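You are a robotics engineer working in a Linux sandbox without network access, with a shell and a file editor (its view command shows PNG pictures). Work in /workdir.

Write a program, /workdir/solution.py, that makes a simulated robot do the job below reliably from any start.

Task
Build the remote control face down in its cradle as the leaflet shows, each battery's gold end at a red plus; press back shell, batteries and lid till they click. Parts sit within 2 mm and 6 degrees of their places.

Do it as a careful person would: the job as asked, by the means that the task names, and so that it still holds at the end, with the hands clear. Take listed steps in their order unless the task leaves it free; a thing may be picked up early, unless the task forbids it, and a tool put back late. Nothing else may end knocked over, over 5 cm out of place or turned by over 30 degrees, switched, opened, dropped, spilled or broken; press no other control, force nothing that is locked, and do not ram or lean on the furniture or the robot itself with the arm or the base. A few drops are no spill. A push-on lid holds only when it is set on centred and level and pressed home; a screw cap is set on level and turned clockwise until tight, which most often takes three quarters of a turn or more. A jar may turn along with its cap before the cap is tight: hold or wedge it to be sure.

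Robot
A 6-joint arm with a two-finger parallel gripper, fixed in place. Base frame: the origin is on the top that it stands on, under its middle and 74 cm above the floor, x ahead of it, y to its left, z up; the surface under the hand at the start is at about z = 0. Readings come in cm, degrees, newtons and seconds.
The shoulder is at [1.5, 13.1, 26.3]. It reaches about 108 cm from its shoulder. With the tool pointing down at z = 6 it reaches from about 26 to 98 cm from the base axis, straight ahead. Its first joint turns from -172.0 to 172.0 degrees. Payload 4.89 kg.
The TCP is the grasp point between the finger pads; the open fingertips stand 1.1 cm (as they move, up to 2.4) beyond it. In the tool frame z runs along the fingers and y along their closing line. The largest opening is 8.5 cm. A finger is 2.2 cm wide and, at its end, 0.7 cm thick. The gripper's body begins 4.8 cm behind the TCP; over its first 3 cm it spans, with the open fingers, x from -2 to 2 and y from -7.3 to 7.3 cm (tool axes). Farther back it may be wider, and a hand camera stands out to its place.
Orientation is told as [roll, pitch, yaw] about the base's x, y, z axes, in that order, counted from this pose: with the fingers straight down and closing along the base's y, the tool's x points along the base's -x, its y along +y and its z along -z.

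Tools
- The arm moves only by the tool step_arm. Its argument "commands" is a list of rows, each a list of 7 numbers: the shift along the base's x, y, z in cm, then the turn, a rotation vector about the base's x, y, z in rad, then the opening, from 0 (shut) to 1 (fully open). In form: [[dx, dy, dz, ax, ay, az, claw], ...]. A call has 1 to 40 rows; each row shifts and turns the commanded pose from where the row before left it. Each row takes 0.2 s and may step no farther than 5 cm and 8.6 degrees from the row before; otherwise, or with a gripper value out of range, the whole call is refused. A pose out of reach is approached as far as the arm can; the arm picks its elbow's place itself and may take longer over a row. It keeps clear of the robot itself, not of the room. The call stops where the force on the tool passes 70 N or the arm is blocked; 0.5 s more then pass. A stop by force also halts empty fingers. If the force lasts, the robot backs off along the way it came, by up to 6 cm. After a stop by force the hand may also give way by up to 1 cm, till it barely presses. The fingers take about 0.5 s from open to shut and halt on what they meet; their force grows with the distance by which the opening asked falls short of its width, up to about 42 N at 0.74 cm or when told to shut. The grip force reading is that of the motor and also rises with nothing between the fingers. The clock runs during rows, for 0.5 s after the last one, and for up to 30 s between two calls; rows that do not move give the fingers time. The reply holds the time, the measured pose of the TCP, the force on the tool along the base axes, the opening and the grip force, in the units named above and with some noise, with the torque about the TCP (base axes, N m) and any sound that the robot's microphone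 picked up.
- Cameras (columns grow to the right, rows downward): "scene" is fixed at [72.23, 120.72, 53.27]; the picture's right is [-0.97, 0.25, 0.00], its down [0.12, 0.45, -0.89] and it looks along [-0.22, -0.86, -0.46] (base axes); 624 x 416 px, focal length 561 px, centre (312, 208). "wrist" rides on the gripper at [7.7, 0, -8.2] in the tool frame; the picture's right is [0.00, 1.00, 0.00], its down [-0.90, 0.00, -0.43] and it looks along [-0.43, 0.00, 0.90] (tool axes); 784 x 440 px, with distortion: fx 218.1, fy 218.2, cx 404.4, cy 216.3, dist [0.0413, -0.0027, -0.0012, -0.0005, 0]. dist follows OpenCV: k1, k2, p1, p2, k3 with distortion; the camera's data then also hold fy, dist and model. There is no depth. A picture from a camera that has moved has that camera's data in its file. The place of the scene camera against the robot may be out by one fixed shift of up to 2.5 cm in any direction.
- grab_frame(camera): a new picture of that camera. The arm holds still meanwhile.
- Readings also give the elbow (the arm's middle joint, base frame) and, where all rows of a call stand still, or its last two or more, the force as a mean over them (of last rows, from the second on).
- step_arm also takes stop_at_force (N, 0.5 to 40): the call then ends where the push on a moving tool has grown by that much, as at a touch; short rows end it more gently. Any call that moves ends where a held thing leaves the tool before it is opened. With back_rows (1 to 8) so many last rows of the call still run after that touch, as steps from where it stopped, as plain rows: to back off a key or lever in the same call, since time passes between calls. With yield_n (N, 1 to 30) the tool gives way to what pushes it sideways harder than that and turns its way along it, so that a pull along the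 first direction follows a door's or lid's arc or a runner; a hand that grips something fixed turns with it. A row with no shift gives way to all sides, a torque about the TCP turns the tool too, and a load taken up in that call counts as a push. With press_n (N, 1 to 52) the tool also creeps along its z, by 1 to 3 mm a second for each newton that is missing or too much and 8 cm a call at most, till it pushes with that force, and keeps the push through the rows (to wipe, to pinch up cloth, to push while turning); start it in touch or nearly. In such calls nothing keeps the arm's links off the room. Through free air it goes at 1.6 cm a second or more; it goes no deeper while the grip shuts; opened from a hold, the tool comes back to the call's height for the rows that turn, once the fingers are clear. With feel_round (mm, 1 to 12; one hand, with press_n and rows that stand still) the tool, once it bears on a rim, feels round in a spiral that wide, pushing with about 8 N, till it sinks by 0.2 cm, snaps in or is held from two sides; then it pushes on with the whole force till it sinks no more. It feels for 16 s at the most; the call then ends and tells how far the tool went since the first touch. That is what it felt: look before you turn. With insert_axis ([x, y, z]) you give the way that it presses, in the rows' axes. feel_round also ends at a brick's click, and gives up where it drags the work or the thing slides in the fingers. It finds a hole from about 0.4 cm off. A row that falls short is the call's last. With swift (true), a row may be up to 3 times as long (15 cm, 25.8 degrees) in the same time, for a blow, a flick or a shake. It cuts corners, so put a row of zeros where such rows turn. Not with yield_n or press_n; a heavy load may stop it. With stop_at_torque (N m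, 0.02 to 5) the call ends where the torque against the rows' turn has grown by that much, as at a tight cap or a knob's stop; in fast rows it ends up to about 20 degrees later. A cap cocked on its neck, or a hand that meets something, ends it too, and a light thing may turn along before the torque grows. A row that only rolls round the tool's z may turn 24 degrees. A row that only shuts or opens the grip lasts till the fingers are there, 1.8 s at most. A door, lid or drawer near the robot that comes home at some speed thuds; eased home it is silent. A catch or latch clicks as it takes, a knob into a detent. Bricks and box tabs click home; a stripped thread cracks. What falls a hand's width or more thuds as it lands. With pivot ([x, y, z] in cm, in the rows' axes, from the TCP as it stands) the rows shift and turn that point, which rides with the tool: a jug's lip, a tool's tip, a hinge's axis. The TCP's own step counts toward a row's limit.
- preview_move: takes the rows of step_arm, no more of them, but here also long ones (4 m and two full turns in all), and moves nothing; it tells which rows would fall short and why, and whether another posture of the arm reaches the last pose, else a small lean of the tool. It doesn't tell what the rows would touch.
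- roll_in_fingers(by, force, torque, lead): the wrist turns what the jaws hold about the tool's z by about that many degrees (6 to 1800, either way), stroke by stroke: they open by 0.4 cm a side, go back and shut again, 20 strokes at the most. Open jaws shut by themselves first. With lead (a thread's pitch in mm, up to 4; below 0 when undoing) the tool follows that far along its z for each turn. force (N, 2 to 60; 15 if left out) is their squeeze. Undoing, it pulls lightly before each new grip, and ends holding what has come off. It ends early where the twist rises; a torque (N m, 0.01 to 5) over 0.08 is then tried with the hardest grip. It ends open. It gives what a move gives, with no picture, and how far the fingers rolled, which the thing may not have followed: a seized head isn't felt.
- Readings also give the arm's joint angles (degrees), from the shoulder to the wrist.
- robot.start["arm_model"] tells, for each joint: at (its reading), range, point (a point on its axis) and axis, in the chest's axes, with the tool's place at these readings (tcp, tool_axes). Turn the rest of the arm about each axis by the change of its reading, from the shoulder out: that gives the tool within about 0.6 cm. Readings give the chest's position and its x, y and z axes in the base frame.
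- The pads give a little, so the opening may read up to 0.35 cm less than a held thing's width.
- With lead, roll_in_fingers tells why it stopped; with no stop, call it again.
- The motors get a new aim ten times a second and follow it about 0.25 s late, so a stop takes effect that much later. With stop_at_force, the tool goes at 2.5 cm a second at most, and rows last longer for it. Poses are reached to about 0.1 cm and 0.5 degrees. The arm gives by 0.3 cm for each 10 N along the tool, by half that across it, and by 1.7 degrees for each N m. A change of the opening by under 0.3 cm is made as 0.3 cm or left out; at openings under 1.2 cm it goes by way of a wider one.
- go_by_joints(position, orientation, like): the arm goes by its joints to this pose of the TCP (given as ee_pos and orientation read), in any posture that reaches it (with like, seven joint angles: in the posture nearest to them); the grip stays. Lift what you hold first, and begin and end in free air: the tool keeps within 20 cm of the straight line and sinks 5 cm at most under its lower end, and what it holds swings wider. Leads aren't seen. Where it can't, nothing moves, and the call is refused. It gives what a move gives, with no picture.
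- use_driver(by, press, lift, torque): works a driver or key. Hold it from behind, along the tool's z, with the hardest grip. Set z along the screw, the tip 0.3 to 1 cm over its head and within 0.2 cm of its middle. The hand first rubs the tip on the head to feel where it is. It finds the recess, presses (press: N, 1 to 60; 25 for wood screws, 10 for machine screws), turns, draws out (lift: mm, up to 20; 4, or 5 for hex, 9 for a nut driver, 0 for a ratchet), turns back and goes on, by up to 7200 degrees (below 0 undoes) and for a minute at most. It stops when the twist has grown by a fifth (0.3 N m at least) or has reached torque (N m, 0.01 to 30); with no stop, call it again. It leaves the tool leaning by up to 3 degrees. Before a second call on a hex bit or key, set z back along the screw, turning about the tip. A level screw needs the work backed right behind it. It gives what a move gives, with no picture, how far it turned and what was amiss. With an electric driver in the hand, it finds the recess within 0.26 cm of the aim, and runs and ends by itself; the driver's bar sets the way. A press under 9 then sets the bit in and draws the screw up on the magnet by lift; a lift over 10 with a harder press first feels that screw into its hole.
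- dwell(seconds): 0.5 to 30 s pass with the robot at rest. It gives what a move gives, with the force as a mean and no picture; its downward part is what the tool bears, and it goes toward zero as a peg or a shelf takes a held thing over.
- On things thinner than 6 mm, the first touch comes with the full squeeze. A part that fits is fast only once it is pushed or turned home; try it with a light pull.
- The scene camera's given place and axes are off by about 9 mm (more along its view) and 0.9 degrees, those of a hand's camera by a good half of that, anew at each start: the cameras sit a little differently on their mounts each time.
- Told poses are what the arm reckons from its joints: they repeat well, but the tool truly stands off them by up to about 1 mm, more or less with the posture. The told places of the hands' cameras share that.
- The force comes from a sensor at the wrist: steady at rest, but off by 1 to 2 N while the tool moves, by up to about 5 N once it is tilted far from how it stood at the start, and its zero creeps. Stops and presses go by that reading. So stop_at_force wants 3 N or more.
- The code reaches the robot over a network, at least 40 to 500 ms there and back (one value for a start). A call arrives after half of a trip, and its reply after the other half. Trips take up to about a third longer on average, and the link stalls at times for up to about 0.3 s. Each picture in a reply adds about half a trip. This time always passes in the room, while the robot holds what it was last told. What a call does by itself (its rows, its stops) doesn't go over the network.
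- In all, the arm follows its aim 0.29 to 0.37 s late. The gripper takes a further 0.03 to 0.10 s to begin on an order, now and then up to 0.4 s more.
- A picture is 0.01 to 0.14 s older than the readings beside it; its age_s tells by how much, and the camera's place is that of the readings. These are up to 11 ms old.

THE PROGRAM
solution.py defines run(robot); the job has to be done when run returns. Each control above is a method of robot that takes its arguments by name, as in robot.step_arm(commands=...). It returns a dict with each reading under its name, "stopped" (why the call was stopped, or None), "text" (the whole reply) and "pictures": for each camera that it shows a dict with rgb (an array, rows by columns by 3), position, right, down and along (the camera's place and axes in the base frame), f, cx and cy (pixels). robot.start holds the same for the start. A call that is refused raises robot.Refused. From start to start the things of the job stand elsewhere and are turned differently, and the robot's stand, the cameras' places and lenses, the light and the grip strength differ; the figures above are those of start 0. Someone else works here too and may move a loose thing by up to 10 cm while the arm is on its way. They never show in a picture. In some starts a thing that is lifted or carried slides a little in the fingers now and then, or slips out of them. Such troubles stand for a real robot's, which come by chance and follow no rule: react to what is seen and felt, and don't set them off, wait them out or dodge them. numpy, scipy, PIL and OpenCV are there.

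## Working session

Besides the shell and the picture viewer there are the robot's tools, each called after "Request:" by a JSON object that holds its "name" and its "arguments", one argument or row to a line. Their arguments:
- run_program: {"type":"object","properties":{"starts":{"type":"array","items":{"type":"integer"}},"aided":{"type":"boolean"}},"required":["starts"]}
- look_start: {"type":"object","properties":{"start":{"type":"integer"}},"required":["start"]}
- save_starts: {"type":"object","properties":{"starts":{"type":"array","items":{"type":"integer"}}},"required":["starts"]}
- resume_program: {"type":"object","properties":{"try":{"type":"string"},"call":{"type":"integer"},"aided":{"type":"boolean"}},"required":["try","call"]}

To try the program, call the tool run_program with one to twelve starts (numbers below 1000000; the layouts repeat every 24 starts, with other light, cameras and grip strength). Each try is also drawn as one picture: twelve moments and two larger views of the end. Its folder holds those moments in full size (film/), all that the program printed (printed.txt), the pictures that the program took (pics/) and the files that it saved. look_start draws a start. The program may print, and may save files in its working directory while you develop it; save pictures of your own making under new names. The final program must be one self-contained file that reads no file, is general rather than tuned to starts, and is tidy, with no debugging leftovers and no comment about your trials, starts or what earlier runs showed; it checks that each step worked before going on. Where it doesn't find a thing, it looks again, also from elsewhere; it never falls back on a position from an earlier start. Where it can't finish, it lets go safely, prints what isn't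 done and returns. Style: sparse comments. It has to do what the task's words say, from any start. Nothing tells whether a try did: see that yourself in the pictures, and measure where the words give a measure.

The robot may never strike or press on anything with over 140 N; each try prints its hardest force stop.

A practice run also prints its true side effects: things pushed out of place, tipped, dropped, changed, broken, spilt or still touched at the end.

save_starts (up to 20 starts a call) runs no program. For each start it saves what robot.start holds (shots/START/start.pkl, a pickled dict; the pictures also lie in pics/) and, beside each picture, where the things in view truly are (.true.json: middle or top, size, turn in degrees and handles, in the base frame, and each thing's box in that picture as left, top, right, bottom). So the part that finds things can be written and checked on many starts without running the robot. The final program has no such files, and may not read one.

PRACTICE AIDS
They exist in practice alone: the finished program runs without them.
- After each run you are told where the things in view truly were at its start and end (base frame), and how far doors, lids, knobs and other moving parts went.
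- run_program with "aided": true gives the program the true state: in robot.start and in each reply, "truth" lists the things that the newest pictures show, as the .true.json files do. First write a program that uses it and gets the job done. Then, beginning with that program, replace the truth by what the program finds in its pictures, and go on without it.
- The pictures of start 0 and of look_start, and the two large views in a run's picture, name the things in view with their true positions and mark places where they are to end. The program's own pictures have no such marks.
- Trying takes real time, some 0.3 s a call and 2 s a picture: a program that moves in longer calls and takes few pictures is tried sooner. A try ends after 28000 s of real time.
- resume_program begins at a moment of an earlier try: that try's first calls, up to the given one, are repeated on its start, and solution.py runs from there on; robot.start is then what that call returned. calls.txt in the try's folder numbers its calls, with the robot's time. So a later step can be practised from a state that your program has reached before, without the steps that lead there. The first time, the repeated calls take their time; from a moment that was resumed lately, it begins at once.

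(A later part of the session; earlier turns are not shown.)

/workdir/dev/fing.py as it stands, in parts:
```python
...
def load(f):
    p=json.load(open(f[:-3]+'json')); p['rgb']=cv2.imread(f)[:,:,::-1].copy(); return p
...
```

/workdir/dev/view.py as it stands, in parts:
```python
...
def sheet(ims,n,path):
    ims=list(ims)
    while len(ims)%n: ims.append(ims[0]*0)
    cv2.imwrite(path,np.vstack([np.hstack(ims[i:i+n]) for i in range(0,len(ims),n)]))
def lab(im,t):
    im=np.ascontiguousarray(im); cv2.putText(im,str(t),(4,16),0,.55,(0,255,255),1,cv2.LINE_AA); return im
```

```bash
cd /workdir; cat dev/pfit.py dev/meas.py dev/view.py dev/basic.py; cat solution.py | head -60; python -c "
import pickle,glob
for f in sorted(glob.glob('tmp/par_*.pkl')):
    print(f, pickle.load(open(f,'rb')))
" | cut -c1-900
```

```text
import sys,time,json
from models0 import *
from meas import P,POSE,S
from view import sheet,lab
np.set_printoptions(precision=3,suppress=True,linewidth=170)
POSE['cradle']=((55.78,30.45,0),-135.6); POSE['batt']=((34.6,29.8,.52),65)
eye=Eye(P[0]); eye.softness=.6
from basic import rot
def views(name):
    out=[]
    for i,p in enumerate(P):
        if p['tag'].split('_')[0]==name and (i<84 or name=='front' or name in('power',)):
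            tool=pose(S[i]['ee_pos'],rot(S[i]['orientation'])); h=Shape().box(3,9,0,8,-7,1.5,'x').box(3,9,0,-8,-7,1.5,'x').box(4,10,0,0,-7,-4,'x').done()
            v=View(eye,p,tool,[(h,tool)]); v.tag=p['tag']; out.append(v)
    return out
def overlay(v,bodies,zoom=3,gain=1.4,size=None):
    pt=Patch(v,apply(bodies[0][1],bodies[0][0].corners),zoom); t,_=pt.draw(bodies)
    im,_=v.sample(*v.eye.pixels(pt.x,pt.y)); im=np.clip(255*(gain*np.maximum(im[:,:,::-1],0)/255)**.7,0,255).astype(np.uint8)
    e=np.zeros(t.shape,bool); e[:-1,:-1]=(t[1:,:-1]!=t[:-1,:-1])|(t[:-1,1:]!=t[:-1,:-1])
    im[e]=(.45*im[e]+.55*np.array([255,0,255])).astype(np.uint8)
    if size:
        o=np.zeros((size[1],size[0],3),np.uint8); k=min(1,size[0]/im.shape[1],size[1]/im.shape[0]); im=cv2.resize(im,None,fx=k,fy=k,interpolation=cv2.INTER_AREA)[:size[1],:size[0]]; o[:im.shape[0],:im.shape[1]]=im; im=o
    return im
def pfit(name,fixed=(),iters=5,zoom=2,V=None,T=None,over={}):
    V=V or views(name); par={**G[name][1],**over}; par0=dict(par); keys=[k for k in par if k not in fixed]
    T=flat(*POSE[name][0],POSE[name][1]) if T is None else T
    sh=build(name,**par); sl=(1,1,.3,.05,.05,.3) if name!='batt' else (1,1,.3,.05,.001,.3)
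    T=refine(sh,T,V,slack=sl); off=[np.zeros(3) for v in V]
    for it in range(iters):
        sh=build(name,**par); n=len(keys); N=n+6+3*len(V); H=np.zeros((N,N)); g=np.zeros(N)
        alt=[build(name,**{**par,k:par[k]+.01}) for k in keys]
        for j,v in enumerate(V):
            Tv=pose(off[j])@T; pt=Patch(v,apply(Tv,sh.corners),zoom if name not in('cradle','front','back','pcb') else 1.5)
            use,near,dx,dy,rest,w=pt.compare([(sh,Tv)]); tone=pt.tone; paint=pt.paint
            x,y,z=pt.x[use],pt.y[use],0*near
            du=pt.f*np.c_[near,z,-x*near,-x*y,1+x*x,-y]; dv=pt.f*np.c_[z,near,-y*near,-1-y*y,x*y,x]
            A=adjoint(inv(v.lens)@Tv); J=-(dx[:,:,None]*(du@A)[:,None]+dy[:,:,None]*(dv@A)[:,None])
            cols=[]; pres=np.bincount(tone.ravel(),minlength=len(sh.paints)+1)>0
            for k,a in zip(keys,alt):
                d=[]
                for sg in(1,-1):
                    s2=build(name,**{**par,k:par[k]+sg*.025}) if j==0 else CACHE[k,sg]
                    CACHE[k,sg]=s2
                    t2,_=pt.draw([(s2,Tv)]); ch=np.argwhere(t2!=tone); im=np.zeros_like(paint)
                    if len(ch):
                        done=np.zeros(len(ch),bool); want=t2[ch[:,0],ch[:,1]]
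                        for oy,ox in NB:
                            yy=np.clip(ch[:,0]+oy,0,tone.shape[0]-1); xx=np.clip(ch[:,1]+ox,0,tone.shape[1]-1); m=~done&(tone[yy,xx]==want)
                            im[ch[m,0],ch[m,1]]=paint[yy[m],xx[m]]-paint[ch[m,0],ch[m,1]]; done|=m
                    d.append(im)
                q=blur((d[0]-d[1])/.05,pt.sigma); q=q-cv2.blur(q,(2*int(3*pt.sigma)+1,)*2); cols.append(q[use])
            Jf=np.concatenate([np.stack(cols,-1),J,J[:,:,:3]@T[:3,:3].T],-1).reshape(-1,n+9); W=np.repeat(w,3)
            idx=np.r_[np.arange(n+6),n+6+3*j+np.arange(3)]
            H[np.ix_(idx,idx)]+=Jf.T@(W[:,None]*Jf); g[idx]+=Jf.T@(W*rest.ravel())
        pr=np.r_[np.full(n,1/.15**2),1/np.square([1,1,.02,.003,.003 if name!='batt' else 1e-4,.3]),np.full(3*len(V),1/.004**2)]
        cur=np.r_[[par[k]-par0[k] for k in keys],0,0,T[2,3]-POSE[name][0][2],twist_of(inv(flat(0,0,0,yaw_of(T)))@T)[3:5],0,np.concatenate(off)]
        d=np.linalg.solve(H+np.diag(pr),g-pr*cur)*1.2; sd=np.sqrt(np.diag(np.linalg.inv(H+np.diag(pr))))
        for k,q in zip(keys,d): par[k]+=float(np.clip(q,-.08,.08))
        T=nudged(T,d[n:n+6]); off=[o+d[n+6+3*j:n+9+3*j] for j,o in enumerate(off)]
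    print(name,T[:3,3],round(yaw_of(T),2),round(tilt_of(T),2),' '.join(f'{k}={par[k]:.3f}'+('?' if s>.02 else '') for k,s in zip(keys,sd)),'| off rms',np.std(off,0))
    return par,T,V,off
CACHE={}; NB=sorted([(a,b) for a in range(-3,4) for b in range(-3,4)],key=lambda t:t[0]**2+t[1]**2)[1:]
if __name__=='__main__':
    for name in sys.argv[1:]:
        t=time.time(); r=pfit(name); import pickle; pickle.dump((r[0],r[1],r[3]),open(f'../tmp/par_{name}.pkl','wb'))
import pickle,cv2,numpy as np
from view import *
from basic import Rz
S=pickle.load(open('/workdir/runs/007_start216/shots.pkl','rb'))+pickle.load(open('/workdir/runs/006_start216/shots.pkl','rb'))
c,r=pickle.load(open('/workdir/tmp/cams6.pkl','rb'))
P=[dict(s['pictures']['wrist'],position=c[i],right=r[i][:,0],down=r[i][:,1],along=r[i][:,2],tag=s['tag']) for i,s in enumerate(S)]
POSE=dict(front=((54.9,52.3,0),115),back=((74.5,57.9,0),-119),power=((86.7,50.8,0),141),frame=((75.5,41.2,1.5),-138),disp=((70.2,46.4,1.5),-133),cradle=((56.3,28.2,0),-137),rocker=((45.6,42.7,0),-23),batt=((34.6,29.8,0),65),ir=((29.1,20,0),19),pcb=((50.6,15.6,1.6),-144),lid=((44.3,7.2,1.6),-142),mat=((49.6,-.7,0),-86))
def ortho(p,pose,z,xr,yr,k,gam=.7,gain=1.2,grid=1.,plane='xy'):
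    o,yaw=pose; xs=np.arange(xr[0],xr[1],1/k)+.5/k; ys=np.arange(yr[1],yr[0],-1/k)-.5/k
    X,Y=np.meshgrid(xs,ys); Z=0*X+z
    L={'xy':(X,Y,Z),'yx':(-Y,X,Z),'xz':(X,Z,Y),'yz':(Z,X,Y)}[plane]
    W=np.dstack(L)@Rz(yaw).T+o
    uv=proj(p,W).astype(np.float32)
    im=cv2.remap(p['rgb'][:,:,::-1].copy(),uv[...,0],uv[...,1],cv2.INTER_CUBIC)
    im=np.clip(255*(gain*im/255.)**gam,0,255).astype(np.uint8)
    if grid:
        for x in np.arange(np.ceil(xr[0]/grid),xr[1]/grid)*grid:
            for y in np.arange(np.ceil(yr[0]/grid),yr[1]/grid)*grid:
                cv2.circle(im,(int((x-xr[0])*k),int((yr[1]-y)*k)),2 if x==0 or y==0 else 1,(0,0,255) if x==0 or y==0 else (0,255,0),-1)
    return lab(im,p['tag']+f' z={z}')
import pickle, cv2, numpy as np
def proj(p,X):
    X=np.asarray(X,float)-p['position']; z=X@p['along']; x=X@p['right']/z; y=X@p['down']/z
    k1,k2,p1,p2,_=p.get('dist',[0]*5); r=x*x+y*y; g=1+k1*r+k2*r*r
    return np.stack([p['cx']+p['f']*(x*g+2*p1*x*y+p2*(r+2*x*x)),p['cy']+p.get('fy',p['f'])*(y*g+p1*(r+2*y*y)+2*p2*x*y)],-1)
def crop(im,c,w,h,k,gam=1.0,gain=1.0):
    M=np.array([[k,0,-k*c[0]+w/2],[0,k,-k*c[1]+h/2]],float)
    o=cv2.warpAffine(im[:,:,::-1],M,(w,h),flags=cv2.INTER_CUBIC)
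    return np.clip(255*(gain*o/255.)**gam,0,255).astype(np.uint8)
def sheet(ims,n,path):
    ims=list(ims)
    while len(ims)%n: ims.append(ims[0]*0)
    cv2.imwrite(path,np.vstack([np.hstack(ims[i:i+n]) for i in range(0,len(ims),n)]))
def lab(im,t):
    im=np.ascontiguousarray(im); cv2.putText(im,str(t),(4,16),0,.55,(0,255,255),1,cv2.LINE_AA); return im
import re, numpy as np, pickle, json, os, time
from scipy.spatial.transform import Rotation as Rot
R0=np.diag([-1.,1,-1])
def rot(o): return Rot.from_euler('xyz',o,degrees=True).as_matrix()@R0
def Rz(a): return Rot.from_euler('z',a,degrees=True).as_matrix()
def Ry(a): return Rot.from_euler('y',a,degrees=True).as_matrix()
def Rx(a): return Rot.from_euler('x',a,degrees=True).as_matrix()
class Arm:
    def __init__(s,robot):
        s.r=robot; s.last=robot.start; s.p=np.array(s.last['ee_pos']); s.R=rot(s.last['orientation']); s.g=1.0; s.shots=[]
    def go(s,p=None,R=None,g=None,step=4.0,hold=2,**kw):
        p=s.p if p is None else np.array(p,float); R=s.R if R is None else R
        if g is not None: s.g=g
        rv=Rot.from_matrix(R@s.R.T).as_rotvec(); d=p-s.p
        n=int(max(1,np.ceil(np.linalg.norm(d)/step),np.ceil(np.degrees(np.linalg.norm(rv))/8)))
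        rows=[[*(d/n),*(rv/n),s.g]]*n+[[0,0,0,0,0,0,s.g]]*hold
        while rows:
            s.last=s.r.step_arm(commands=[[float(x) for x in r] for r in rows[:40]],**kw); rows=rows[40:]
            if s.last['stopped']: print('STOP',s.last['stopped']); break
        s.p=p; s.R=R
        return s.last
    def shot(s,tag,cam='wrist'):
        r=s.r.grab_frame(camera=cam)
        r=dict(r); r['tag']=tag; s.shots.append(r); return r
    def save(s):
        pickle.dump(s.shots,open('shots.pkl','wb'))
CAM=np.array([7.7,0,-8.2])
def j1_of(p):
    return np.degrees(np.arctan2(p[1],p[0])-np.arcsin(13.3/np.hypot(p[0],p[1])))
def wrap(a): return (a+180)%360-180
class Arm2(Arm):
    yaw=0.; th=0.
    def to(s,p,yaw=None,th=None,g=None,hold=2,step=4.5,**kw):
        p=np.array(p,float); yaw=s.yaw if yaw is None else yaw; th=s.th if th is None else th
        if g is not None: s.g=g
        n=int(max(1,np.ceil(np.linalg.norm(p-s.p)/step),np.ceil(np.hypot(yaw-s.yaw,th-s.th)/8)))
        rows=[]; p0,y0,t0=s.p,s.yaw,s.th
        for i in range(1,n+1):
            t=i/n; R=Rz(y0+(yaw-y0)*t)@Ry(-(t0+(th-t0)*t))@R0
            rows.append([*((p-p0)/n),*Rot.from_matrix(R@s.R.T).as_rotvec(),s.g]); s.R=R
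        rows+=[[0,0,0,0,0,0,s.g]]*hold
        s.p,s.yaw,s.th=p,yaw,th
        while rows:
            s.last=s.r.step_arm(commands=[[float(x) for x in r] for r in rows[:40]],**kw); rows=rows[40:]
            if s.last['stopped']: print('STOP',s.last['stopped']); break
        if hold>=2 and np.linalg.norm(np.array(s.last['ee_pos'])-p)>.4 or 'short' in s.last['text']:
            print('SHORT',p.round(1),yaw,th,[l for l in s.last['text'].split('\n') if not re.match('chest|time|ft_|mean|torque|width|grip|elbow',l)])
            s.last=s.r.dwell(seconds=.5); s.p=np.array(s.last['ee_pos']); s.R=rot(s.last['orientation'])
        return s.last
    def shot(s,tag,cam='wrist'):
        r=super().shot(tag,cam); r['ee_pos']=s.last['ee_pos']; r['orientation']=s.last['orientation']; r['width']=s.last['width']; r['joints']=s.last['joint angles']; return r
import sys; sys.path.insert(0,'/workdir/dev')
from basic import *
np.set_printoptions(precision=2,suppress=True,linewidth=200)
def run(robot):
    a=Arm2(robot); a.R=R0
    a.to([55,20,25]); a.to([62,30,8])
    def seq(tag,steps,n=1,hold=0,**kw):
        out=[]
        for d in steps:
            r=a.to(a.p+d,hold=hold,step=np.linalg.norm(d)/n+1e-6,**kw); out.append(np.round((np.array(r['ee_pos'])-a.p)*100).astype(int))
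        print(tag,' '.join('%d,%d,%d'%tuple(o) for o in out),r['orientation'],r['time_s'])
    X,Y,Z=np.eye(3)
    for nm,A in(('x',X),('y',Y),('z',Z)):
        seq(nm+' .03',[A*.03]*9+[A*-.03]*9)
        seq(nm+' .1',[A*.1]*5+[A*-.1]*5)
    seq('updown fast',[-Z,Z]*5)
    seq('updown n5',[-Z,Z]*5,5)
    seq('updown n10',[-Z,Z]*5,10)
    seq('x 1cm n5',[-X,X]*4,5)
    seq('y 1cm n5',[-Y,Y]*4,5)
    seq('updown n5 hold',[-Z,Z]*4,5,4)
    seq('updown n5 stop',[-Z,Z]*4,5,0,stop_at_force=4)
    for name,c,ys,h,d in (('frame',(75.5,41.2,1.7),(-48,42),5,10),('disp',(70.2,46.4,1.7),(-43,),5,10),('rocker',(45.6,42.7,.4),(-23,67),3.5,8),('ir',(29.1,20,.6),(109,),3.5,8),('lid',(44.3,7.2,1.7),(-52,),5,10),('pcb',(50.6,15.6,2),(-54,),5,12),('mat',(49.6,-.7,.4),(4,),4,9),('front',(47.5,48.9,.5),(-65,),3.5,8)):
        for y in ys:
            th=50; R=Rz(y)@Ry(-th)@R0
            cam=np.array(c)-Rz(y)@np.array([d,0,0]); cam[2]=h
            p=cam-R@CAM
            a.to([*a.p[:2],12],th=0,hold=0); a.to([*p[:2],12],y,th,hold=2)
            r=a.to(p,hold=3); a.shot(f'{name}_{y}_low')
    a.to([*a.p[:2],15],th=0)
    a.save()
tmp/par_back.pkl ({'W': 5.48228093264762, 'L': 16.18414476503795, 'r': 0.7844334688410953, 'H': 1.598237216417947, 'z0': 0.0, 'by': -4.476853344007633, 'rw': 3.1734642593776057, 'rl': 5.518372619318535, 'rz': 1.417340029196529, 'bw': 2.5537607740943584, 'bl': 4.858286612942398, 'fz': 0.35791538306803006, 'dw': 0.2528859675615413, 'dl': 3.3966373834890033, 'dz': 0.8490631425743144, 'mx': 0.7103542494500709, 'my': 1.4530251511729104, 'ma': 0.6767870896447618, 'mb': 0.1643881896162197}, array([[-4.84167230e-01,  8.74975424e-01,  3.17604332e-04,
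         7.45904217e+01],
       [-8.74972973e-01, -4.84166679e-01,  2.21877267e-03,
         5.77923046e+01],
       [ 2.09514499e-03,  7.96361809e-04,  9.99997488e-01,
         1.38837250e-02],
       [ 0.00000000e+00,  0.00000000e+00,  0.00000000e+00,
         1.00000000e+00]]), [array([-0.00270533,  0.00435827,  0.00396977]), array([ 0.00854363, -0.00848718,  0.01022042]), array([ 0.00033394, -0.0111255 , -0.00933672]), array([ 0.01298456,  0.01324944, -0.02016987]), array([-0.01878244, -0.00463658,  0.00228416]), array([ 0.01128136, -0.01398532,  0.00654057]), array([-0.01160531, -0.00165375,  0.00312262]), array([-0.00034844,  0.00913431,  0.00909146]), array([ 0.0002985 ,  0.01314771, -0.00516705])])
tmp/par_batt.pkl ({'r': 0.5032233658353332, 'y0': -2.1450180169392534, 'y1': 0.9941400063793379, 'y2': 2.0676091505683525, 'y3': 2.23682409046673, 'nr': 0.12321224291918768}, array([[ 4.16269774e-01, -9.09224313e-01,  5.53379576e-03,
         3.46284267e+01],
       [ 9.09241153e-01,  4.16262022e-01, -2.54047085e-03,
         2.97454500e+01],
       [ 6.34884896e-06,  6.08907607e-03,  9.99981461e-01,
         5.32876625e-01],
       [ 0.00000000e+00,  0.00000000e+00,  0.00000000e+00,
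         1.00000000e+00]]), [array([-0.00823967, -0.015194  ,  0.00985378]), array([ 0.01943383, -0.00438058, -0.00281275]), array([ 0.00257037,  0.00429804, -0.00300586]), array([-0.00133697,  0.00888214, -0.00499382]), array([ 0.00074455,  0.01594382, -0.0038833 ]), array([-0.01137309,  0.00066503, -0.01437437]), array([-0.00377234, -0.0099178 ,  0.00156365]), array([ 0.00197604, -0.0002979 ,  0.01816625])])
tmp/par_cradle.pkl ({'W': 8.25720924962556, 'L': 19.35130357155107, 'H': 1.2379128347505408, 'pw': 5.348088093049302, 'pl': 4.8748045746825115, 'py': 5.526964241349651, 'ph': 1.6299924943084947, 'gx': 3.1832674367454317, 'gy': 6.09827318336559, 'gw': 0.797362285464514, 'gl': 2.0071559034086803, 'gh': 2.184542777079929, 'b': 0.2414041762971857, 'ey': 8.548171088016817, 'ew': 3.18072035638367, 'el': 0.8450469724542327, 'sx': 3.1877759123754106, 'sy': 8.786485512009106, 'sr': 0.33112470296595065, 'sh': 1.361113630902028, 'a0': -1.106988338477015, 'a1': -0.12778627807055506, 'a2': 1.1007894875187456, 'aw': 0.40523624769053795, 'ah': 1.1179100082641553}, array([[-7.07970464e-01,  7.06239519e-01,  1.88788784e-03,
         5.58084817e+01],
       [-7.06239361e-01, -7.07972612e-01,  8.63252523e-04,
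         3.04069588e+01],
       [ 1.94623593e-03, -7.22143412e-04,  9.99997845e-01,
        -3.32388127e-02],
       [ 0.00000000e+00,  0.00000000e+00,  0.00000000e+00,
         1.00000000e+00]]), [array([-0.00066952, -0.00324731, -0.00160837]), array([-0.01287776, -0.0035153 , -0.00842469]), array([ 0.00252805, -0.00435981,  0.00116134]), array([-0.00398473,  0.00584161, -0.00815914]), array([ 0.0060828 ,  0.00913535, -0.00852305]), array([-0.00948553, -0.02123137, -0.00503089]), array([ 0.00488676,  0.03033007, -0.00408131]), array([ 0.01222401, -0.00215905, -0.0038606 ]), array([-0.0130211 ,  0.00761718,  0.00098748]), array([-0.00823809, -0.00067386,  0.00206391]), array([ 0.00867912, -0.00958174,  0.0137615 ]), array([-0.02791524,  0.00460751, -0.01498515]), array([ 0.00144697, -0.02665023,  0.02071403]), array([0.00919816, 0.01575394, 0.00898511]), array([-0.01074975,  0.02658429, -0.00576453]), array([0.00692914, 0.01137487, 0.01350335]), array([ 0.03193953, -0.02763907,  0.00287185]), array([ 0.00302472, -0.0121884 , -0.00494078])])
tmp/par_disp.pkl ({'W': 3.866608946313654, 'L': 3.4832927450576556, 'h': 0.13443864508985628, 'H': 0.2737176960960298, 'l': 2.8715840692605217, 'sw': 3.5804408461020434, 'sl': 0.4965463979567366, 'sy': -1.429981272015467, 'sh': 0.272431042925871}, array([[-6.81029081e-01,  7.32255947e-01, -7.86369613e-04,
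         7.02470930e+01],
       [-7.32254542e-01, -6.81029388e-01, -1.50278503e-03,
         4.63626532e+01],
       [-1.63596409e-03, -4.47617590e-04,  9.99998562e-01,
         1.52654075e+00],
       [ 0.00000000e+00,  0.00000000e+00,  0.00000000e+00,
         1.00000000e+00]]), [array([ 0.01398175,  0.00341234, -0.0096081 ]), array([ 0.01393828, -0.00722959, -0.00171081]), array([0.00589   , 0.00090748, 0.00298064]), array([-0.03232427, -0.00266552, -0.00078567]), array([ 0.00213954, -0.00748932, -0.00288811]), array([-0.00011974,  0.02743548,  0.0030489 ]), array([-0.0035083 , -0.01437049,  0.01002485])])
tmp/par_frame.pkl ({'W': 4.361997112811221, 'L': 4.088034367758251, 'H': 0.4042299374674779, 'iw': 3.9644133620997897, 'il': 3.6611893474251107, 'f': 0.11963706893062837, 'ww': 3.5519139066597845, 'wl': 3.0661413670991267}, array([[-7.42921078e-01,  6.69369935e-01,  3.48741193e-03,
         7.54976157e+01],
       [-6.69372633e-01, -7.42926666e-01,  4.97827968e-04,
         4.11398788e+01],
       [ 2.92412239e-03, -1.96453121e-03,  9.99993795e-01,
         1.47519828e+00],
       [ 0.00000000e+00,  0.00000000e+00,  0.00000000e+00,
         1.00000000e+00]]), [array([-0.05448891,  0.03496563,  0.00950658]), array([ 0.025764  , -0.01706919,  0.0214189 ]), array([ 0.03028503, -0.02275195, -0.03665593]), array([-0.02057557,  0.02669666,  0.02008475]), array([ 0.00291492, -0.00741016, -0.0260811 ]), array([ 0.03478591, -0.02864007,  0.03937993]), array([-0.01869351,  0.01420809, -0.02864599])])
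tmp/par_front.pkl ({'W': 5.4518175394911585, 'L': 16.20437360853627, 'r': 0.8065630592011682, 't': 0.20313263110033625, 'H': 0.9371684009359692, 'fl': 0.2066536253393908, 'kw': 1.429317161346009, 'kl': 1.3290871422960837, 'px': 1.767236851536753, 'py': 1.9548670336026488, 'ky': -0.014285538387524612, 'ww': 3.5998435427767412, 'wl': 3.202285348694286, 'wy': 5.004422422151023, 'qx': 1.8008608321771986, 'qy': -3.2527495053739646, 'qr': 0.2799068799076768, 'qh': 0.6573599120357941, 'pr': 0.15935337029636187, 'ph': 1.2491125274127441, 'gap': 2.2811693133153494, 'sx': 2.3660062793074665, 'sw': 0.2689385465721442, 'sl': 2.3658110279765103, 'sy': 4.981376551857239, 'sh': 0.5218611184080085, 'by': 2.923121182078166, 'bw': 0.05938246758591752, 'bl': 4.034156618725385, 'bh': 0.30378531096227196, 'ax': 1.9095084281412247, 'aw': 0.7944482013288391, 'al': 0.34331554117615243, 'ay': 7.230039572925125, 
         5.49352025e+01],
       [ 9.07584610e-01, -4.19867114e-01,  1.33484525e-03,
         5.22674571e+01],
       [-1.11414332e-03,  7.70874130e-04,  9.99999082e-01,
        -3.24907786e-02],
       [ 0.00000000e+00,  0.00000000e+00,  0.00000000e+00,
         1.00000000e+00]]), [array([-0.0261557 , -0.00570926, -0.01193243]), array([-0.01111999,  0.01403633,  0.0119822 ]), array([0.00355655, 0.00747665, 0.00198836]), array([-0.01793828, -0.03474987,  0.00456267]), array([0.00715862, 0.01421265, 0.02198365]), array([ 0.00111018,  0.00611717, -0.0074479 ]), array([ 0.01200589,  0.00449932, -0.03440937]), array([ 0.01644293, -0.0140511 , -0.01327903]), array([-0.00686348,  0.01232301, -0.01427466]), array([ 0.02597389,  0.00842469, -0.00810013]), array([-0.00868918, -0.01835763,  0.0109018 ]), array([0.02161646, 0.00880451, 0.00569692]), array([ 0.0013467, -0.0039426,  0.0009612]), array([-0.0153382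 , -0.0101987 ,  0.02264928]), array([-0.00310712,  0.01111362,  0.00741808])])
tmp/par_ir.pkl ({'W': 2.3430704634776403, 'L': 0.7798408254603971, 'H': 1.1772856547852388, 'tw': 3.0235728704015505, 'tl': 0.20505810190947774, 't0': -0.011141280069561561, 't1': 0.5894952802875939, 'ty': 0.0511741449854952}, array([[ 9.47116243e-01, -3.20829525e-01, -6.26402041e-03,
         2.91628425e+01],
       [ 3.20870200e-01,  9.46654871e-01,  2.97803675e-02,
         1.99663223e+01],
       [-3.62455573e-03, -3.02154072e-02,  9.99536839e-01,
        -1.50178046e-02],
       [ 0.00000000e+00,  0.00000000e+00,  0.00000000e+00,
         1.00000000e+00]]), [array([-0.00591354,  0.01841135, -0.0002848 ]), array([-0.00221585, -0.0055687 ,  0.01169783]), array([ 0.01296452, -0.00252082,  0.00129873]), array([-0.00682313, -0.00188174,  0.00420098]), array([ 0.00198881, -0.00845527, -0.01751288])])
tmp/par_lid.pkl ({'W': 3.0764341606949346, 'L': 5.424686974950705, 'H': 0.11878725071148483, 'a': 0.5603800749832734, 'y0': -1.0296437682459902, 'y1': 0.07849780253143186}, array([[-7.92771247e-01,  6.09478465e-01,  7.05339665e-03,
         4.42972223e+01],
       [-6.09458270e-01, -7.92802544e-01,  4.97416198e-03,
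         7.14278932e+00],
       [ 8.62359542e-03, -3.55378326e-04,  9.99962753e-01,
         1.62840887e+00],
       [ 0.00000000e+00,  0.00000000e+00,  0.00000000e+00,
         1.00000000e+00]]), [array([-0.01658032,  0.00230529,  0.0136198 ]), array([-0.01065656,  0.00730887, -0.01695239]), array([-0.00565313,  0.00124902,  0.01835959]), array([-0.00641086,  0.00274462,  0.00587802]), array([-0.0050016 , -0.01333495, -0.02105131]), array([ 0.01076325, -0.02184053, -0.01145215]), array([-0.00550521,  0.01438972, -0.00825259]), array([0.03905324, 0.00718197, 0.02098584])])
tmp/par_mat.pkl ({'c': 0.5171204264633253, 't': -0.001104558149356706, 'cw': 1.2456870368734132, 'cl': 1.1357720763281238, 'pw': 1.0550249739113842, 'pl': 1.2410439087473404, 'h': 0.7972602685173344, 'r': 0.24437401531951897, 'W': 4.973795116291179, 'L': 5.599308211987859, 'px': 1.766121430235661, 'py': 1.9524882799591328, 'a': 0.9172334800634853, 'b': 0.9607654869590534, 'd': 1.0194227975521426}, array([[ 7.28813845e-02,  9.97333036e-01, -3.88842495e-03,
         4.95453191e+01],
       [-9.97339485e-01,  7.28866180e-02,  1.22142523e-03,
        -7.63812934e-01],
       [ 1.50158187e-03,  3.78906057e-03,  9.99991694e-01,
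        -6.39893580e-02],
       [ 0.00000000e+00,  0.00000000e+00,  0.00000000e+00,
         1.00000000e+00]]), [array([-0.01401751, -0.00200221, -0.00482241]), array([-0.0080155 , -0.01246542, -0.0224509 ]), array([0.02666725, 0.01352257, 0.02060428]), array([ 0.00346733, -0.00668473, -0.01987155]), array([0.01823165, 0.00035164, 0.01990649]), array([-0.01409611, -0.00248452, -0.01967284]), array([-0.01222779,  0.00975705,  0.02374669])])
tmp/par_pcb.pkl ({'W': 4.588839329605898, 'L': 10.847655127121836, 'H': 0.13225934035324333, 'hx': 1.7993095152434178, 'hy': -5.041105955514219, 'hr': 0.21034952568569257, 'br': 0.5895450687517897, 'by': -0.39378954726125687, 'bx': 0.004573695412006077, 'bh': 1.0607238376277912, 'cw': 1.4021359305577386, 'cy': 1.8062567714659472, 'cx': -0.007506479409107272, 'ch': 0.291049125451868, 'kx': -1.5013666106984367, 'ky': -2.5863815159998267, 'kr': 0.24641936390497068, 'kh': 0.853615008552046, 'lr': 0.25686631383093655, 'l0': 4.678447255271045, 'l1': 5.537379203585728}, array([[-8.13794591e-01,  5.81148976e-01,  2.05695788e-03,
         5.06258430e+01],
       [-5.81148092e-01, -8.13797125e-01,  1.06553438e-03,
         1.55362085e+01],
       [ 2.29318062e-03, -3.28271030e-04,  9.99997317e-01,
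         1.59723806e+00],
       [ 0.00000000e+00,  0.00000000e+00,  0.00000000e+00,
         1.00000000e+00]]), [array([ 0.00390751, -0.01487842, -0.01082069]), array([-0.0035517 , -0.00437591,  0.01007664]), array([ 0.00859787,  0.00598385, -0.00568126]), array([-0.00834062,  0.01227304,  0.01348201]), array([ 0.00039311,  0.00030771, -0.01692294]), array([-0.01177238,  0.00848414,  0.01455418]), array([ 0.01076601, -0.00779456, -0.00479858])])
tmp/par_power.pkl ({'c': 0.38242892252181687, 't': 0.10721149334921817, 'cw': 1.2845397432149175, 'cl': 1.2536761903178097, 'pw': 1.0170195007605984, 'pl': 1.1859230465947188, 'h': 0.7692669900424781, 'r': 0.24470130695952677, 'W': 1.436492372857218, 'L': 1.706099191595032}, array([[-7.73958353e-01, -6.33210473e-01, -5.74145756e-03,
         8.67844086e+01],
       [ 6.33219171e-01, -7.73972439e-01,  3.81007726e-04,
         5.06527871e+01],
       [-4.68498800e-03, -3.34071689e-03,  9.99983445e-01,
        -6.34926750e-03],
       [ 0.00000000e+00,  0.00000000e+00,  0.00000000e+00,
         1.00000000e+00]]), [array([-0.0042396 ,  0.00197753, -0.00290499]), array([ 0.00424143, -0.00197826,  0.00265067])])
tmp/par_rocker.pkl ({'c': 0.4837839803674785, 't': 0.06943242485225277, 'cw': 1.2835712955623608, 'cl': 1.2108250404781942, 'pw': 1.0522351813964872, 'pl': 1.1930881247246239, 'h': 0.8328935738206611, 'r': 0.24557636562047414, 'W': 1.4424708247362543, 'L': 3.6945893939044576, 'py': 1.9876335300407255}, array([[ 9.23260636e-01,  3.84130817e-01, -5.77185799e-03,
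         4.56298743e+01],
       [-3.84093526e-01,  9.23270464e-01,  6.61913531e-03,
         4.26498426e+01],
       [ 7.87159986e-03, -3.89425379e-03,  9.99961436e-01,
        -4.37253448e-02],
       [ 0.00000000e+00,  0.00000000e+00,  0.00000000e+00,
         1.00000000e+00]]), [array([-0.00846779,  0.00296686,  0.00720719]), array([ 0.00464614, -0.00287414, -0.00671819]), array([ 0.00607292, -0.01016399, -0.00191977]), array([-0.01341316,  0.00605243, -0.00302392]), array([-0.00657829, -0.00995427,  0.00446394]), array([ 0.02409741,  0.01194254, -0.00298028]), array([-0.00634751,  0.00201951,  0.00122189])])
```

View /workdir/start0/pics/000_scene.png

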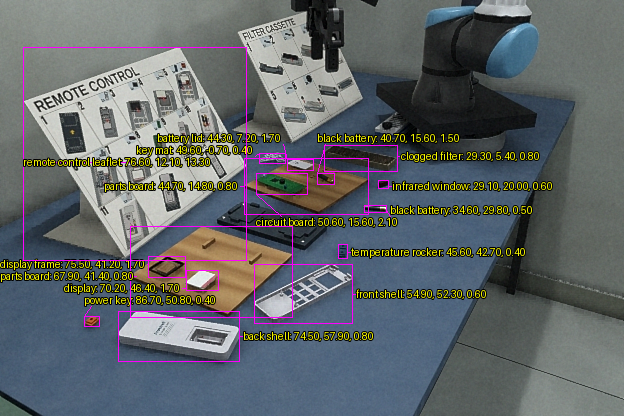

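View /workdir/start0/pics/000_wrist.png

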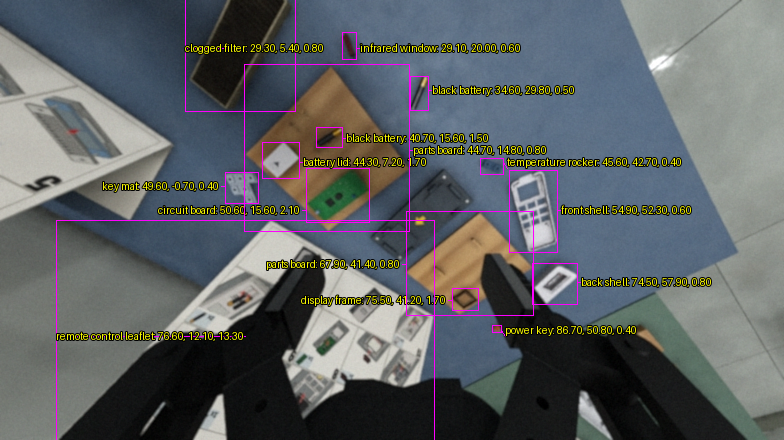

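```bash
cd /workdir; python -c "
import pickle,json,numpy as np
s=pickle.load(open('shots/0/start.pkl','rb'))
print({k:v for k,v in s.items() if k not in('pictures','text')})
print(s['text'][:1500])
for S in range(24):
    s=pickle.load(open(f'shots/{S}/start.pkl','rb'))
    print(S,s['ee_pos'],s['orientation'],s['joint angles'],s['chest position'],s['pictures']['scene']['position'], s['arm_model']['joints'][0]['point'] if 'joints' in s['arm_model'] else '')
"; ls shots/0 shots/0/pics; cat shots/0/pics/*wrist.true.json | head -c 1500
```

```text
{'stopped': None, 'time_s': 0.0, 'ee_pos': [44.47, 27.32, 30.23], 'orientation': [0.0, 0.0, 0.0], 'ft_force': [0.1, 0.0, 0.0], 'torque': [0.01, 0.02, 0.01], 'width': 8.51, 'grip_force': 0.0, 'joint angles': [18.9, -1.6, 0.0, 113.1, 111.4, 90.0, 18.9], 'elbow': [4.6, 0.29, 68.81], 'chest position': [-0.01, -0.02, 26.3], 'chest axes': [[1.0, 0.0, 0.0], [0.0, 1.0, 0.0], [0.0, 0.0, 1.0]], 'arm_model': {'at': [18.87, -1.64, 0.0, 113.09, 111.42, 89.99, 18.89], 'range': [[-170.0, 170.0], [-95.0, 112.0], [0.0, 0.0], [2.0, 164.0], [-66.0, 273.0], [-170.0, 170.0], [-175.0, 175.0]], 'point': [[6.0, 0.0, 0.0], [1.54, 13.06, 0.0], [1.54, 13.06, 0.0], [4.62, 0.27, 42.49], [39.15, 12.07, 28.15], [35.04, 24.09, 28.15], [44.5, 27.32, 18.15]], 'axis': [[0.0, 0.0, 1.0], [-0.3234, 0.9462, 0.0], [0.0, 0.0, 0.0], [-0.3234, 0.9462, 0.0], [0.3234, -0.9462, 0.0], [-0.9462, -0.3234, 0.0004], [-0.0004, 0.0, -1.0]], 'slides': [False, False, False, False, False, False, False], 'tcp': [44.49, 27.32, 3.95], 'tool_axes': [[-1.0, 0.0004, 0.0004], [0.0004, 1.0, 0.0], [-0.0004, 0.0, -1.0]]}}
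time_s: 0.0
ee_pos: [44.47, 27.32, 30.23]
orientation: [0.0, 0.0, 0.0]
ft_force: [0.1, 0.0, 0.0]
torque: [0.01, 0.02, 0.01]
width: 8.51
grip_force: 0.0
joint angles: [18.9, -1.6, 0.0, 113.1, 111.4, 90.0, 18.9]
elbow: [4.6, 0.29, 68.81]
chest position: [-0.01, -0.02, 26.3]
chest axes: [[1.0, 0.0, 0.0], [0.0, 1.0, 0.0], [0.0, 0.0, 1.0]]
0 [44.47, 27.32, 30.23] [0.0, 0.0, 0.0] [18.9, -1.6, 0.0, 113.1, 111.4, 90.0, 18.9] [-0.01, -0.02, 26.3] [ 72.23 120.72  53.27] 
1 [36.96, -37.7, 29.7] [-0.1, 0.0, 0.1] [-66.5, 0.8, 0.0, 111.5, 112.4, 90.0, -66.6] [-0.0, -0.02, 26.32] [130.36  33.34  48.81] 
2 [32.76, 38.78, 33.57] [0.0, 0.0, 0.0] [38.9, -3.3, 0.0, 109.5, 106.1, 90.0, 38.9] [-0.01, 0.0, 26.31] [ 86.74 100.41  47.31] 
3 [41.46, 26.45, 29.77] [0.0, 0.0, 0.0] [19.1, -5.6, 0.0, 117.5, 111.9, 90.0, 19.1] [-0.0, 0.0, 26.31] [ 66.45 118.51  43.37] 
4 [18.59, 41.41, 32.94] [0.0, 0.0, 0.0] [55.0, -8.7, 0.0, 115.2, 106.6, 90.0, 55.0] [0.0, -0.0, 26.3] [ 52.88 121.46  30.81] 
5 [48.02, 38.48, 27.91] [0.0, 0.0, 0.0] [28.9, 12.8, 0.0, 100.7, 113.5, 90.0, 28.9] [-0.01, -0.0, 26.3] [ 98.71 110.66  51.07] 
6 [26.55, 40.31, 34.43] [0.0, -0.1, 0.0] [45.8, -6.3, 0.0, 111.0, 104.7, 90.0, 45.8] [-0.02, 0.01, 26.29] [ 75.97 118.27  52.16] 
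7 [44.36, 9.85, 30.68] [0.0, -0.1, 0.0] [-5.4, -13.4, 0.0, 122.4, 109.1, 90.0, -5.3] [-0.01, -0.01, 26.29] [106.96 136.87  63.69] 
8 [44.23, 9.5, 24.41] [0.0, 0.0, 0.0] [-5.9, -9.3, 0.0, 129.3, 120.0, 90.0, -5.9] [0.0, 0.01, 26.29] [ 75.52 114.53  39.13] 
9 [44.85, -2.55, 26.17] [0.0, 0.0, 0.0] [-23.9, -11.5, 0.0, 128.2, 116.7, 90.0, -23.9] [0.01, 0.01, 26.3] [100.99 101.16  42.88] 
10 [23.63, 40.22, 25.3] [0.0, 0.0, 0.0] [48.5, -3.2, 0.0, 122.6, 119.4, 90.0, 48.5] [0.0, -0.01, 26.3] [ 75.92 120.01  33.67] 
11 [57.77, 7.12, 27.92] [0.0, 0.0, 0.0] [-7.0, 6.6, 0.0, 108.1, 114.7, 90.0, -7.0] [-0.01, 0.0, 26.32] [ 47.67 116.05  42.09] 
12 [58.02, -12.67, 28.87] [0.0, 0.0, -0.1] [-28.2, 7.8, 0.0, 105.3, 113.1, 90.0, -28.2] [0.01, -0.01, 26.3] [ -2.38 -27.    49.91] 
13 [63.62, 2.18, 25.63] [0.0, 0.0, 0.0] [-11.3, 15.0, 0.0, 101.5, 116.5, 90.0, -11.3] [0.0, 0.0, 26.3] [ 85.14 106.62  49.61] 
14 [50.34, 24.19, 34.12] [0.0, 0.0, 0.0] [13.2, 1.2, 0.0, 104.3, 105.5, 90.0, 13.2] [-0.0, 0.03, 26.3] [ 76.49 113.68  34.79] 
15 [58.36, -4.52, 30.81] [-0.1, 0.0, -0.1] [-19.7, 5.5, 0.0, 104.8, 110.3, 90.1, -19.6] [-0.02, -0.0, 26.31] [ 89.62 113.4   33.51] 
16 [51.0, -28.21, 33.84] [0.0, 0.0, 0.0] [-46.7, 4.9, 0.0, 100.8, 105.7, 90.0, -46.7] [0.01, 0.0, 26.29] [100.33 116.37  41.06] 
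17 [16.51, 44.35, 25.55] [0.0, 0.0, 0.0] [59.6, -0.9, 0.0, 120.0, 119.1, 90.0, 59.6] [0.02, -0.0, 26.31] [ 90.01 121.39  41.97] 
18 [53.87, 21.5, 26.76] [0.0, 0.0, 0.0] [9.4, 7.6, 0.0, 108.8, 116.5, 90.0, 9.4] [0.01, -0.01, 26.3] [96.38 98.15 50.34] 
19 [46.51, 10.92, 29.72] [0.0, 0.0, 0.0] [-3.5, -9.1, 0.0, 120.6, 111.5, 90.0, -3.6] [-0.0, -0.0, 26.29] [ 58.29 112.45  47.72] 
20 [28.85, 55.8, 27.27] [0.0, 0.0, 0.0] [54.9, 17.4, 0.0, 95.7, 113.1, 90.0, 54.9] [0.01, 0.01, 26.32] [ 79.14 120.05  40.34] 
21 [28.86, -36.77, 33.54] [0.0, 0.0, 0.0] [-76.1, -8.9, 0.0, 114.5, 105.6, 90.0, -76.1] [-0.0, 0.0, 26.3] [128.41  42.12  43.53] 
22 [57.24, -27.81, 25.48] [0.0, -0.1, 0.1] [-41.8, 15.9, 0.0, 100.6, 116.5, 90.0, -41.9] [-0.0, -0.01, 26.3] [ 57.52 115.89  53.46] 
23 [42.45, -14.62, 25.81] [0.0, 0.0, 0.0] [-41.8, -10.7, 0.0, 128.1, 117.4, 90.0, -41.8] [-0.01, 0.02, 26.3] [103.16 102.07  46.73] 
shots/0:
pics
start.pkl

shots/0/pics:
000_scene.json
000_scene.png
000_scene.true.json
000_wrist.json
000_wrist.png
000_wrist.true.json
{"time_s": 0.0, "things": [{"name": "front shell", "centre": [54.9, 52.3, 0.6], "size": [5.5, 16.2, 1.2], "yaw": 115.0, "tilt": 0, "foot_top_z": [0.0, 1.2], "box": [509, 170, 557, 252]}, {"name": "display frame", "centre": [75.5, 41.2, 1.7], "size": [4.4, 4.0, 0.4], "yaw": -138.0, "tilt": 0, "foot_top_z": [1.5, 1.9], "box": [452, 288, 478, 310]}, {"name": "display", "centre": [70.2, 46.4, 1.7], "size": [3.9, 3.5, 0.3], "yaw": -133.0, "tilt": 0, "foot_top_z": [1.5, 1.8]}, {"name": "key mat", "centre": [49.6, -0.7, 0.4], "size": [5.0, 5.6, 0.8], "yaw": -86.0, "tilt": 0, "foot_top_z": [0.0, 0.8], "box": [225, 172, 258, 203]}, {"name": "temperature rocker", "centre": [45.6, 42.7, 0.4], "size": [1.4, 3.7, 0.8], "yaw": -23.0, "tilt": 0, "foot_top_z": [0.0,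 0.8], "box": [480, 158, 503, 174]}, {"name": "power key", "centre": [86.7, 50.8, 0.4], "size": [1.4, 1.7, 0.8], "yaw": 141.0, "tilt": 0, "foot_top_z": [0.0, 0.8], "box": [492, 325, 501, 332]}, {"name": "infrared window", "centre": [29.1, 20.0, 0.6], "size": [2.9, 0.8, 1.2], "yaw": 19.0, "tilt": 0, "foot_top_z": [0.0, 1.2], "box": [342, 32, 356, 59]}, {"name": "circuit board", "centre": [50.6, 15.6, 2.1], "size": [4.6, 10.9, 1.0], "yaw": -144.0, "tilt": 0, "foot_top_z": [1.6, 2.6], "box": [306, 168, 369, 222]}, {"name": "back shell", "centre": [74.5, 57.9, 0.8], "size": [5.5, 16.2, 1.6], "yaw": -119.0, "tilt": 0, "foot_top_z": [0.0, 1.6], "box": [532, 263, 577, 304]}, {"name": "black battery", "centre": [40.7, 15.6, 1.5], "size": 
```

```bash
cd /workdir; python -c "
import json,glob,numpy as np
for S in range(24):
    T={}
    for f in glob.glob(f'shots/{S}/pics/*.true.json'):
        d=json.load(open(f))
        d=d if isinstance(d,list) else d.get('things',d)
        for t in d:
            T[(t['name'],tuple(t.get('centre',t.get('top',[0]))))]=t
    print(S,' | '.join('%s %s y%s t%s'%(k[0].replace('remote control ','').replace('temperature ','').replace('black ','').replace('infrared ','ir')[:11],','.join('%.0f'%c if i<2 else '%.1f'%c for i,c in enumerate(k[1])),t.get('yaw'),t.get('tilt')) for k,t in sorted(T.items()) if 'filter' not in k[0] or 'clog' in k[0]))
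" | cut -c1-700 | head -8
```

```text
0 back shell 74,58,0.8 y-119.0 t0 | battery lid 44,7,1.7 y-142.0 t0 | battery 35,30,0.5 y65.0 t0 | battery 41,16,1.5 y28.0 t22 | circuit boa 51,16,2.1 y-144.0 t0 | clogged fil 29,5,0.8 y-45.0 t0 | display 70,46,1.7 y-133.0 t0 | display fra 76,41,1.7 y-138.0 t0 | front shell 55,52,0.6 y115.0 t0 | irwindow 29,20,0.6 y19.0 t0 | key mat 50,-1,0.4 y-86.0 t0 | parts board 45,15,0.8 y-142.0 t0 | parts board 68,41,0.8 y-135.0 t0 | power key 87,51,0.4 y141.0 t0 | leaflet 77,12,13.3 y-129.0 t0 | rocker 46,43,0.4 y-23.0 t0
1 back shell 92,-11,0.8 y171.0 t0 | battery lid 30,-22,1.7 y-168.0 t0 | battery 24,-32,0.5 y-178.0 t0 | battery 30,-15,1.5 y-168.0 t0 | circuit boa 39,-18,2.1 y-170.0 t0 | clogged fil 14,-17,0.8 y-90.0 t0 | display 74,-15,1.7 y178.0 t0 | display fra 73,-22,1.7 y173.0 t0 | front shell 79,-23,1.2 y162.0 t7 | irwindow 58,-1,0.6 y-159.0 t0 | key mat 24,-22,0.9 y14.0 t13 | parts board 33,-16,0.8 y-168.0 t0 | power key 55,3,0.4 y-95.0 t0 | leaflet 52,-48,13.3 y175.0 t0 | rocker 50,-6,0.4 y-84.0 t0
2 back shell 78,43,0.8 y58.0 t0 | battery lid 45,-6,1.7 y-138.0 t0 | battery 31,13,0.5 y-132.0 t0 | battery 34,3,1.3 y-103.0 t0 | circuit boa 51,3,2.1 y-140.0 t0 | display 71,31,1.8 y-137.0 t7 | display fra 76,26,1.7 y-142.0 t0 | front shell 65,31,2.0 y64.0 t7 | irwindow 42,24,0.6 y24.0 t0 | key mat 48,37,0.4 y-173.0 t0 | power key 66,26,1.2 y57.0 t0 | rocker 57,24,0.9 y124.0 t18
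3 back shell 90,44,0.8 y-44.0 t0 | battery lid 48,-4,1.7 y-130.0 t0 | battery 31,17,0.5 y98.0 t0 | battery 38,1,1.4 y-118.0 t22 | circuit boa 52,6,2.1 y-132.0 t0 | clogged fil 33,-5,0.8 y-45.0 t0 | display 74,38,1.7 y-131.0 t0 | display fra 80,33,1.7 y-136.0 t0 | front shell 84,39,2.0 y-136.0 t30 | irwindow 44,28,0.6 y62.0 t0 | key mat 51,38,0.4 y-136.0 t0 | parts board 47,4,0.8 y-130.0 t0 | parts board 72,33,0.8 y-133.0 t0 | power key 79,21,0.4 y42.0 t0 | rocker 59,47,0.4 y153.0 t0
4 back shell 87,47,0.8 y-89.0 t0 | battery lid 48,-0,1.7 y-136.0 t0 | battery 31,26,0.5 y171.0 t0 | battery 39,23,0.5 y82.0 t0 | circuit boa 54,9,2.1 y-138.0 t0 | display 74,37,1.7 y-133.0 t0 | display fra 79,32,1.7 y-138.0 t0 | front shell 48,43,1.1 y128.0 t3 | irwindow 36,17,0.6 y-83.0 t0 | key mat 44,35,0.4 y-121.0 t0 | power key 68,44,0.8 y-105.0 t45 | rocker 67,24,1.2 y33.0 t0
5 back shell 88,44,0.8 y-91.0 t0 | battery lid 50,0,1.7 y-123.0 t0 | battery 33,32,0.5 y-130.0 t0 | battery 39,11,1.3 y126.0 t0 | circuit boa 53,10,2.1 y-125.0 t0 | display 62,47,1.7 y-129.0 t0 | display fra 67,42,1.7 y-134.0 t0 | front shell 43,48,1.0 y-142.0 t3 | irwindow 35,22,0.6 y-11.0 t0 | key mat 40,32,0.4 y144.0 t0 | parts board 48,8,0.8 y-123.0 t0 | parts board 60,42,0.8 y-131.0 t0 | power key 69,18,0.4 y165.0 t0 | rocker 84,28,0.4 y107.0 t0
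6 back shell 85,46,0.8 y-126.0 t0 | battery lid 44,4,1.7 y-135.0 t0 | battery 35,1,0.5 y-124.0 t0 | battery 39,9,1.3 y141.0 t124 | circuit boa 50,13,2.1 y-137.0 t0 | display 70,40,1.7 y-133.0 t0 | display fra 75,35,1.7 y-138.0 t0 | front shell 79,52,2.2 y-159.0 t0 | irwindow 39,30,0.6 y-89.0 t0 | key mat 23,26,0.4 y71.0 t0 | power key 54,54,0.4 y20.0 t0 | rocker 52,39,0.4 y-84.0 t0
7 back shell 84,44,0.8 y-55.0 t0 | battery lid 41,0,1.7 y-135.0 t0 | battery 36,12,1.3 y-61.0 t35 | battery 38,-9,0.5 y-38.0 t0 | circuit boa 46,10,2.1 y-137.0 t0 | clogged fil 26,-5,0.8 y-45.0 t0 | display 66,37,1.7 y-133.0 t0 | display fra 72,32,1.7 y-138.0 t0 | front shell 57,24,2.2 y127.0 t0 | irwindow 47,-1,0.6 y45.0 t0 | key mat 30,24,0.4 y-46.0 t0 | parts board 40,8,0.8 y-135.0 t0 | parts board 64,32,0.8 y-135.0 t0 | power key 45,44,0.4 y-99.0 t0 | leaflet 64,-4,13.3 y-140.0 t0 | rocker 44,36,0.4 y-42.0 t0
```

```bash
cd /workdir/dev; export OMP_NUM_THREADS=1 OPENBLAS_NUM_THREADS=1; python -c "
from meas import *
print([ (i,p['tag']) for i,p in enumerate(P) if i<84])
import json,glob
ims=[]
for S in range(24):
    s=pickle.load(open(f'../shots/{S}/start.pkl','rb'))
    ims.append(lab(cv2.resize(s['pictures']['wrist']['rgb'][:330,80:720,::-1].copy(),None,fx=.6,fy=.6,interpolation=cv2.INTER_AREA),S))
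sheet(ims,4,'../tmp/a.png')
"
```

```text
[(0, 'back_0_0_-5'), (1, 'back_0_0_0'), (2, 'back_0_0_5'), (3, 'back_90_0_-5'), (4, 'back_-90_0_-5'), (5, 'back_-90_0_0'), (6, 'back_-90_0_5'), (7, 'back_-90_35_-5'), (8, 'back_-90_35_5'), (9, 'power_90_0_0'), (10, 'frame_0_0_0'), (11, 'frame_90_0_0'), (12, 'frame_90_35_0'), (13, 'frame_-180_0_0'), (14, 'frame_-180_35_0'), (15, 'frame_-90_0_0'), (16, 'frame_-90_35_0'), (17, 'disp_-90_0_0'), (18, 'disp_-90_35_0'), (19, 'disp_-180_0_0'), (20, 'disp_-180_35_0'), (21, 'disp_90_0_0'), (22, 'disp_90_35_0'), (23, 'disp_0_0_0'), (24, 'cradle_0_0_-5'), (25, 'cradle_0_0_0'), (26, 'cradle_0_0_5'), (27, 'cradle_90_0_-5'), (28, 'cradle_90_0_0'), (29, 'cradle_90_0_5'), (30, 'cradle_90_35_-5'), (31, 'cradle_90_35_5'), (32, 'cradle_-180_0_-5'), (33, 'cradle_-180_0_0'), (34, 'cradle_-180_0_5'), (35, 'cradle_-180_35_-5'), (36, 'cradle_-180_35_5'), (37, 'cradle_-90_0_-5'), (38, 'cradle_-90_0_0'), (39, 'cradle_-90_0_5'), (40, 'cradle_-90_35_-5'), (41, 'cradle_-90_35_5'), (42, 'rocker_-180_0_0'), (43, 'rocker_-180_35_0'), (44, 'rocker_90_0_0'), (45, 'rocker_90_35_0'), (46, 'rocker_0_0_0'), (47, 'rocker_0_35_0'), (48, 'rocker_-90_0_0'), (49, 'batt_-180_0_0'), (50, 'batt_-180_35_0'), (51, 'batt_-90_0_0'), (52, 'batt_-90_35_0'), (53, 'batt_0_0_0'), (54, 'batt_0_35_0'), (55, 'batt_90_0_0'), (56, 'batt_90_35_0'), (57, 'ir_90_0_0'), (58, 'ir_90_35_0'), (59, 'ir_0_0_0'), (60, 'ir_-90_0_0'), (61, 'ir_-90_35_0'), (62, 'pcb_0_0_0'), (63, 'pcb_90_0_0'), (64, 'pcb_90_35_0'), (65, 'pcb_-180_0_0'), (66, 'pcb_-180_35_0'), (67, 'pcb_-90_0_0'), (68, 'pcb_-90_35_0'), (69, 'lid_-90_0_0'), (70, 'lid_-90_35_0'), (71, 'lid_-180_0_0'), (72, 'lid_-180_35_0'), (73, 'lid_90_0_0'), (74, 'lid_90_35_0'), (75, 'lid_0_0_0'), (76, 'lid_0_35_0'), (77, 'mat_-90_0_0'), (78, 'mat_0_0_0'),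 (79, 'mat_0_35_0'), (80, 'mat_90_0_0'), (81, 'mat_90_35_0'), (82, 'mat_-180_0_0'), (83, 'mat_-180_35_0')]
```

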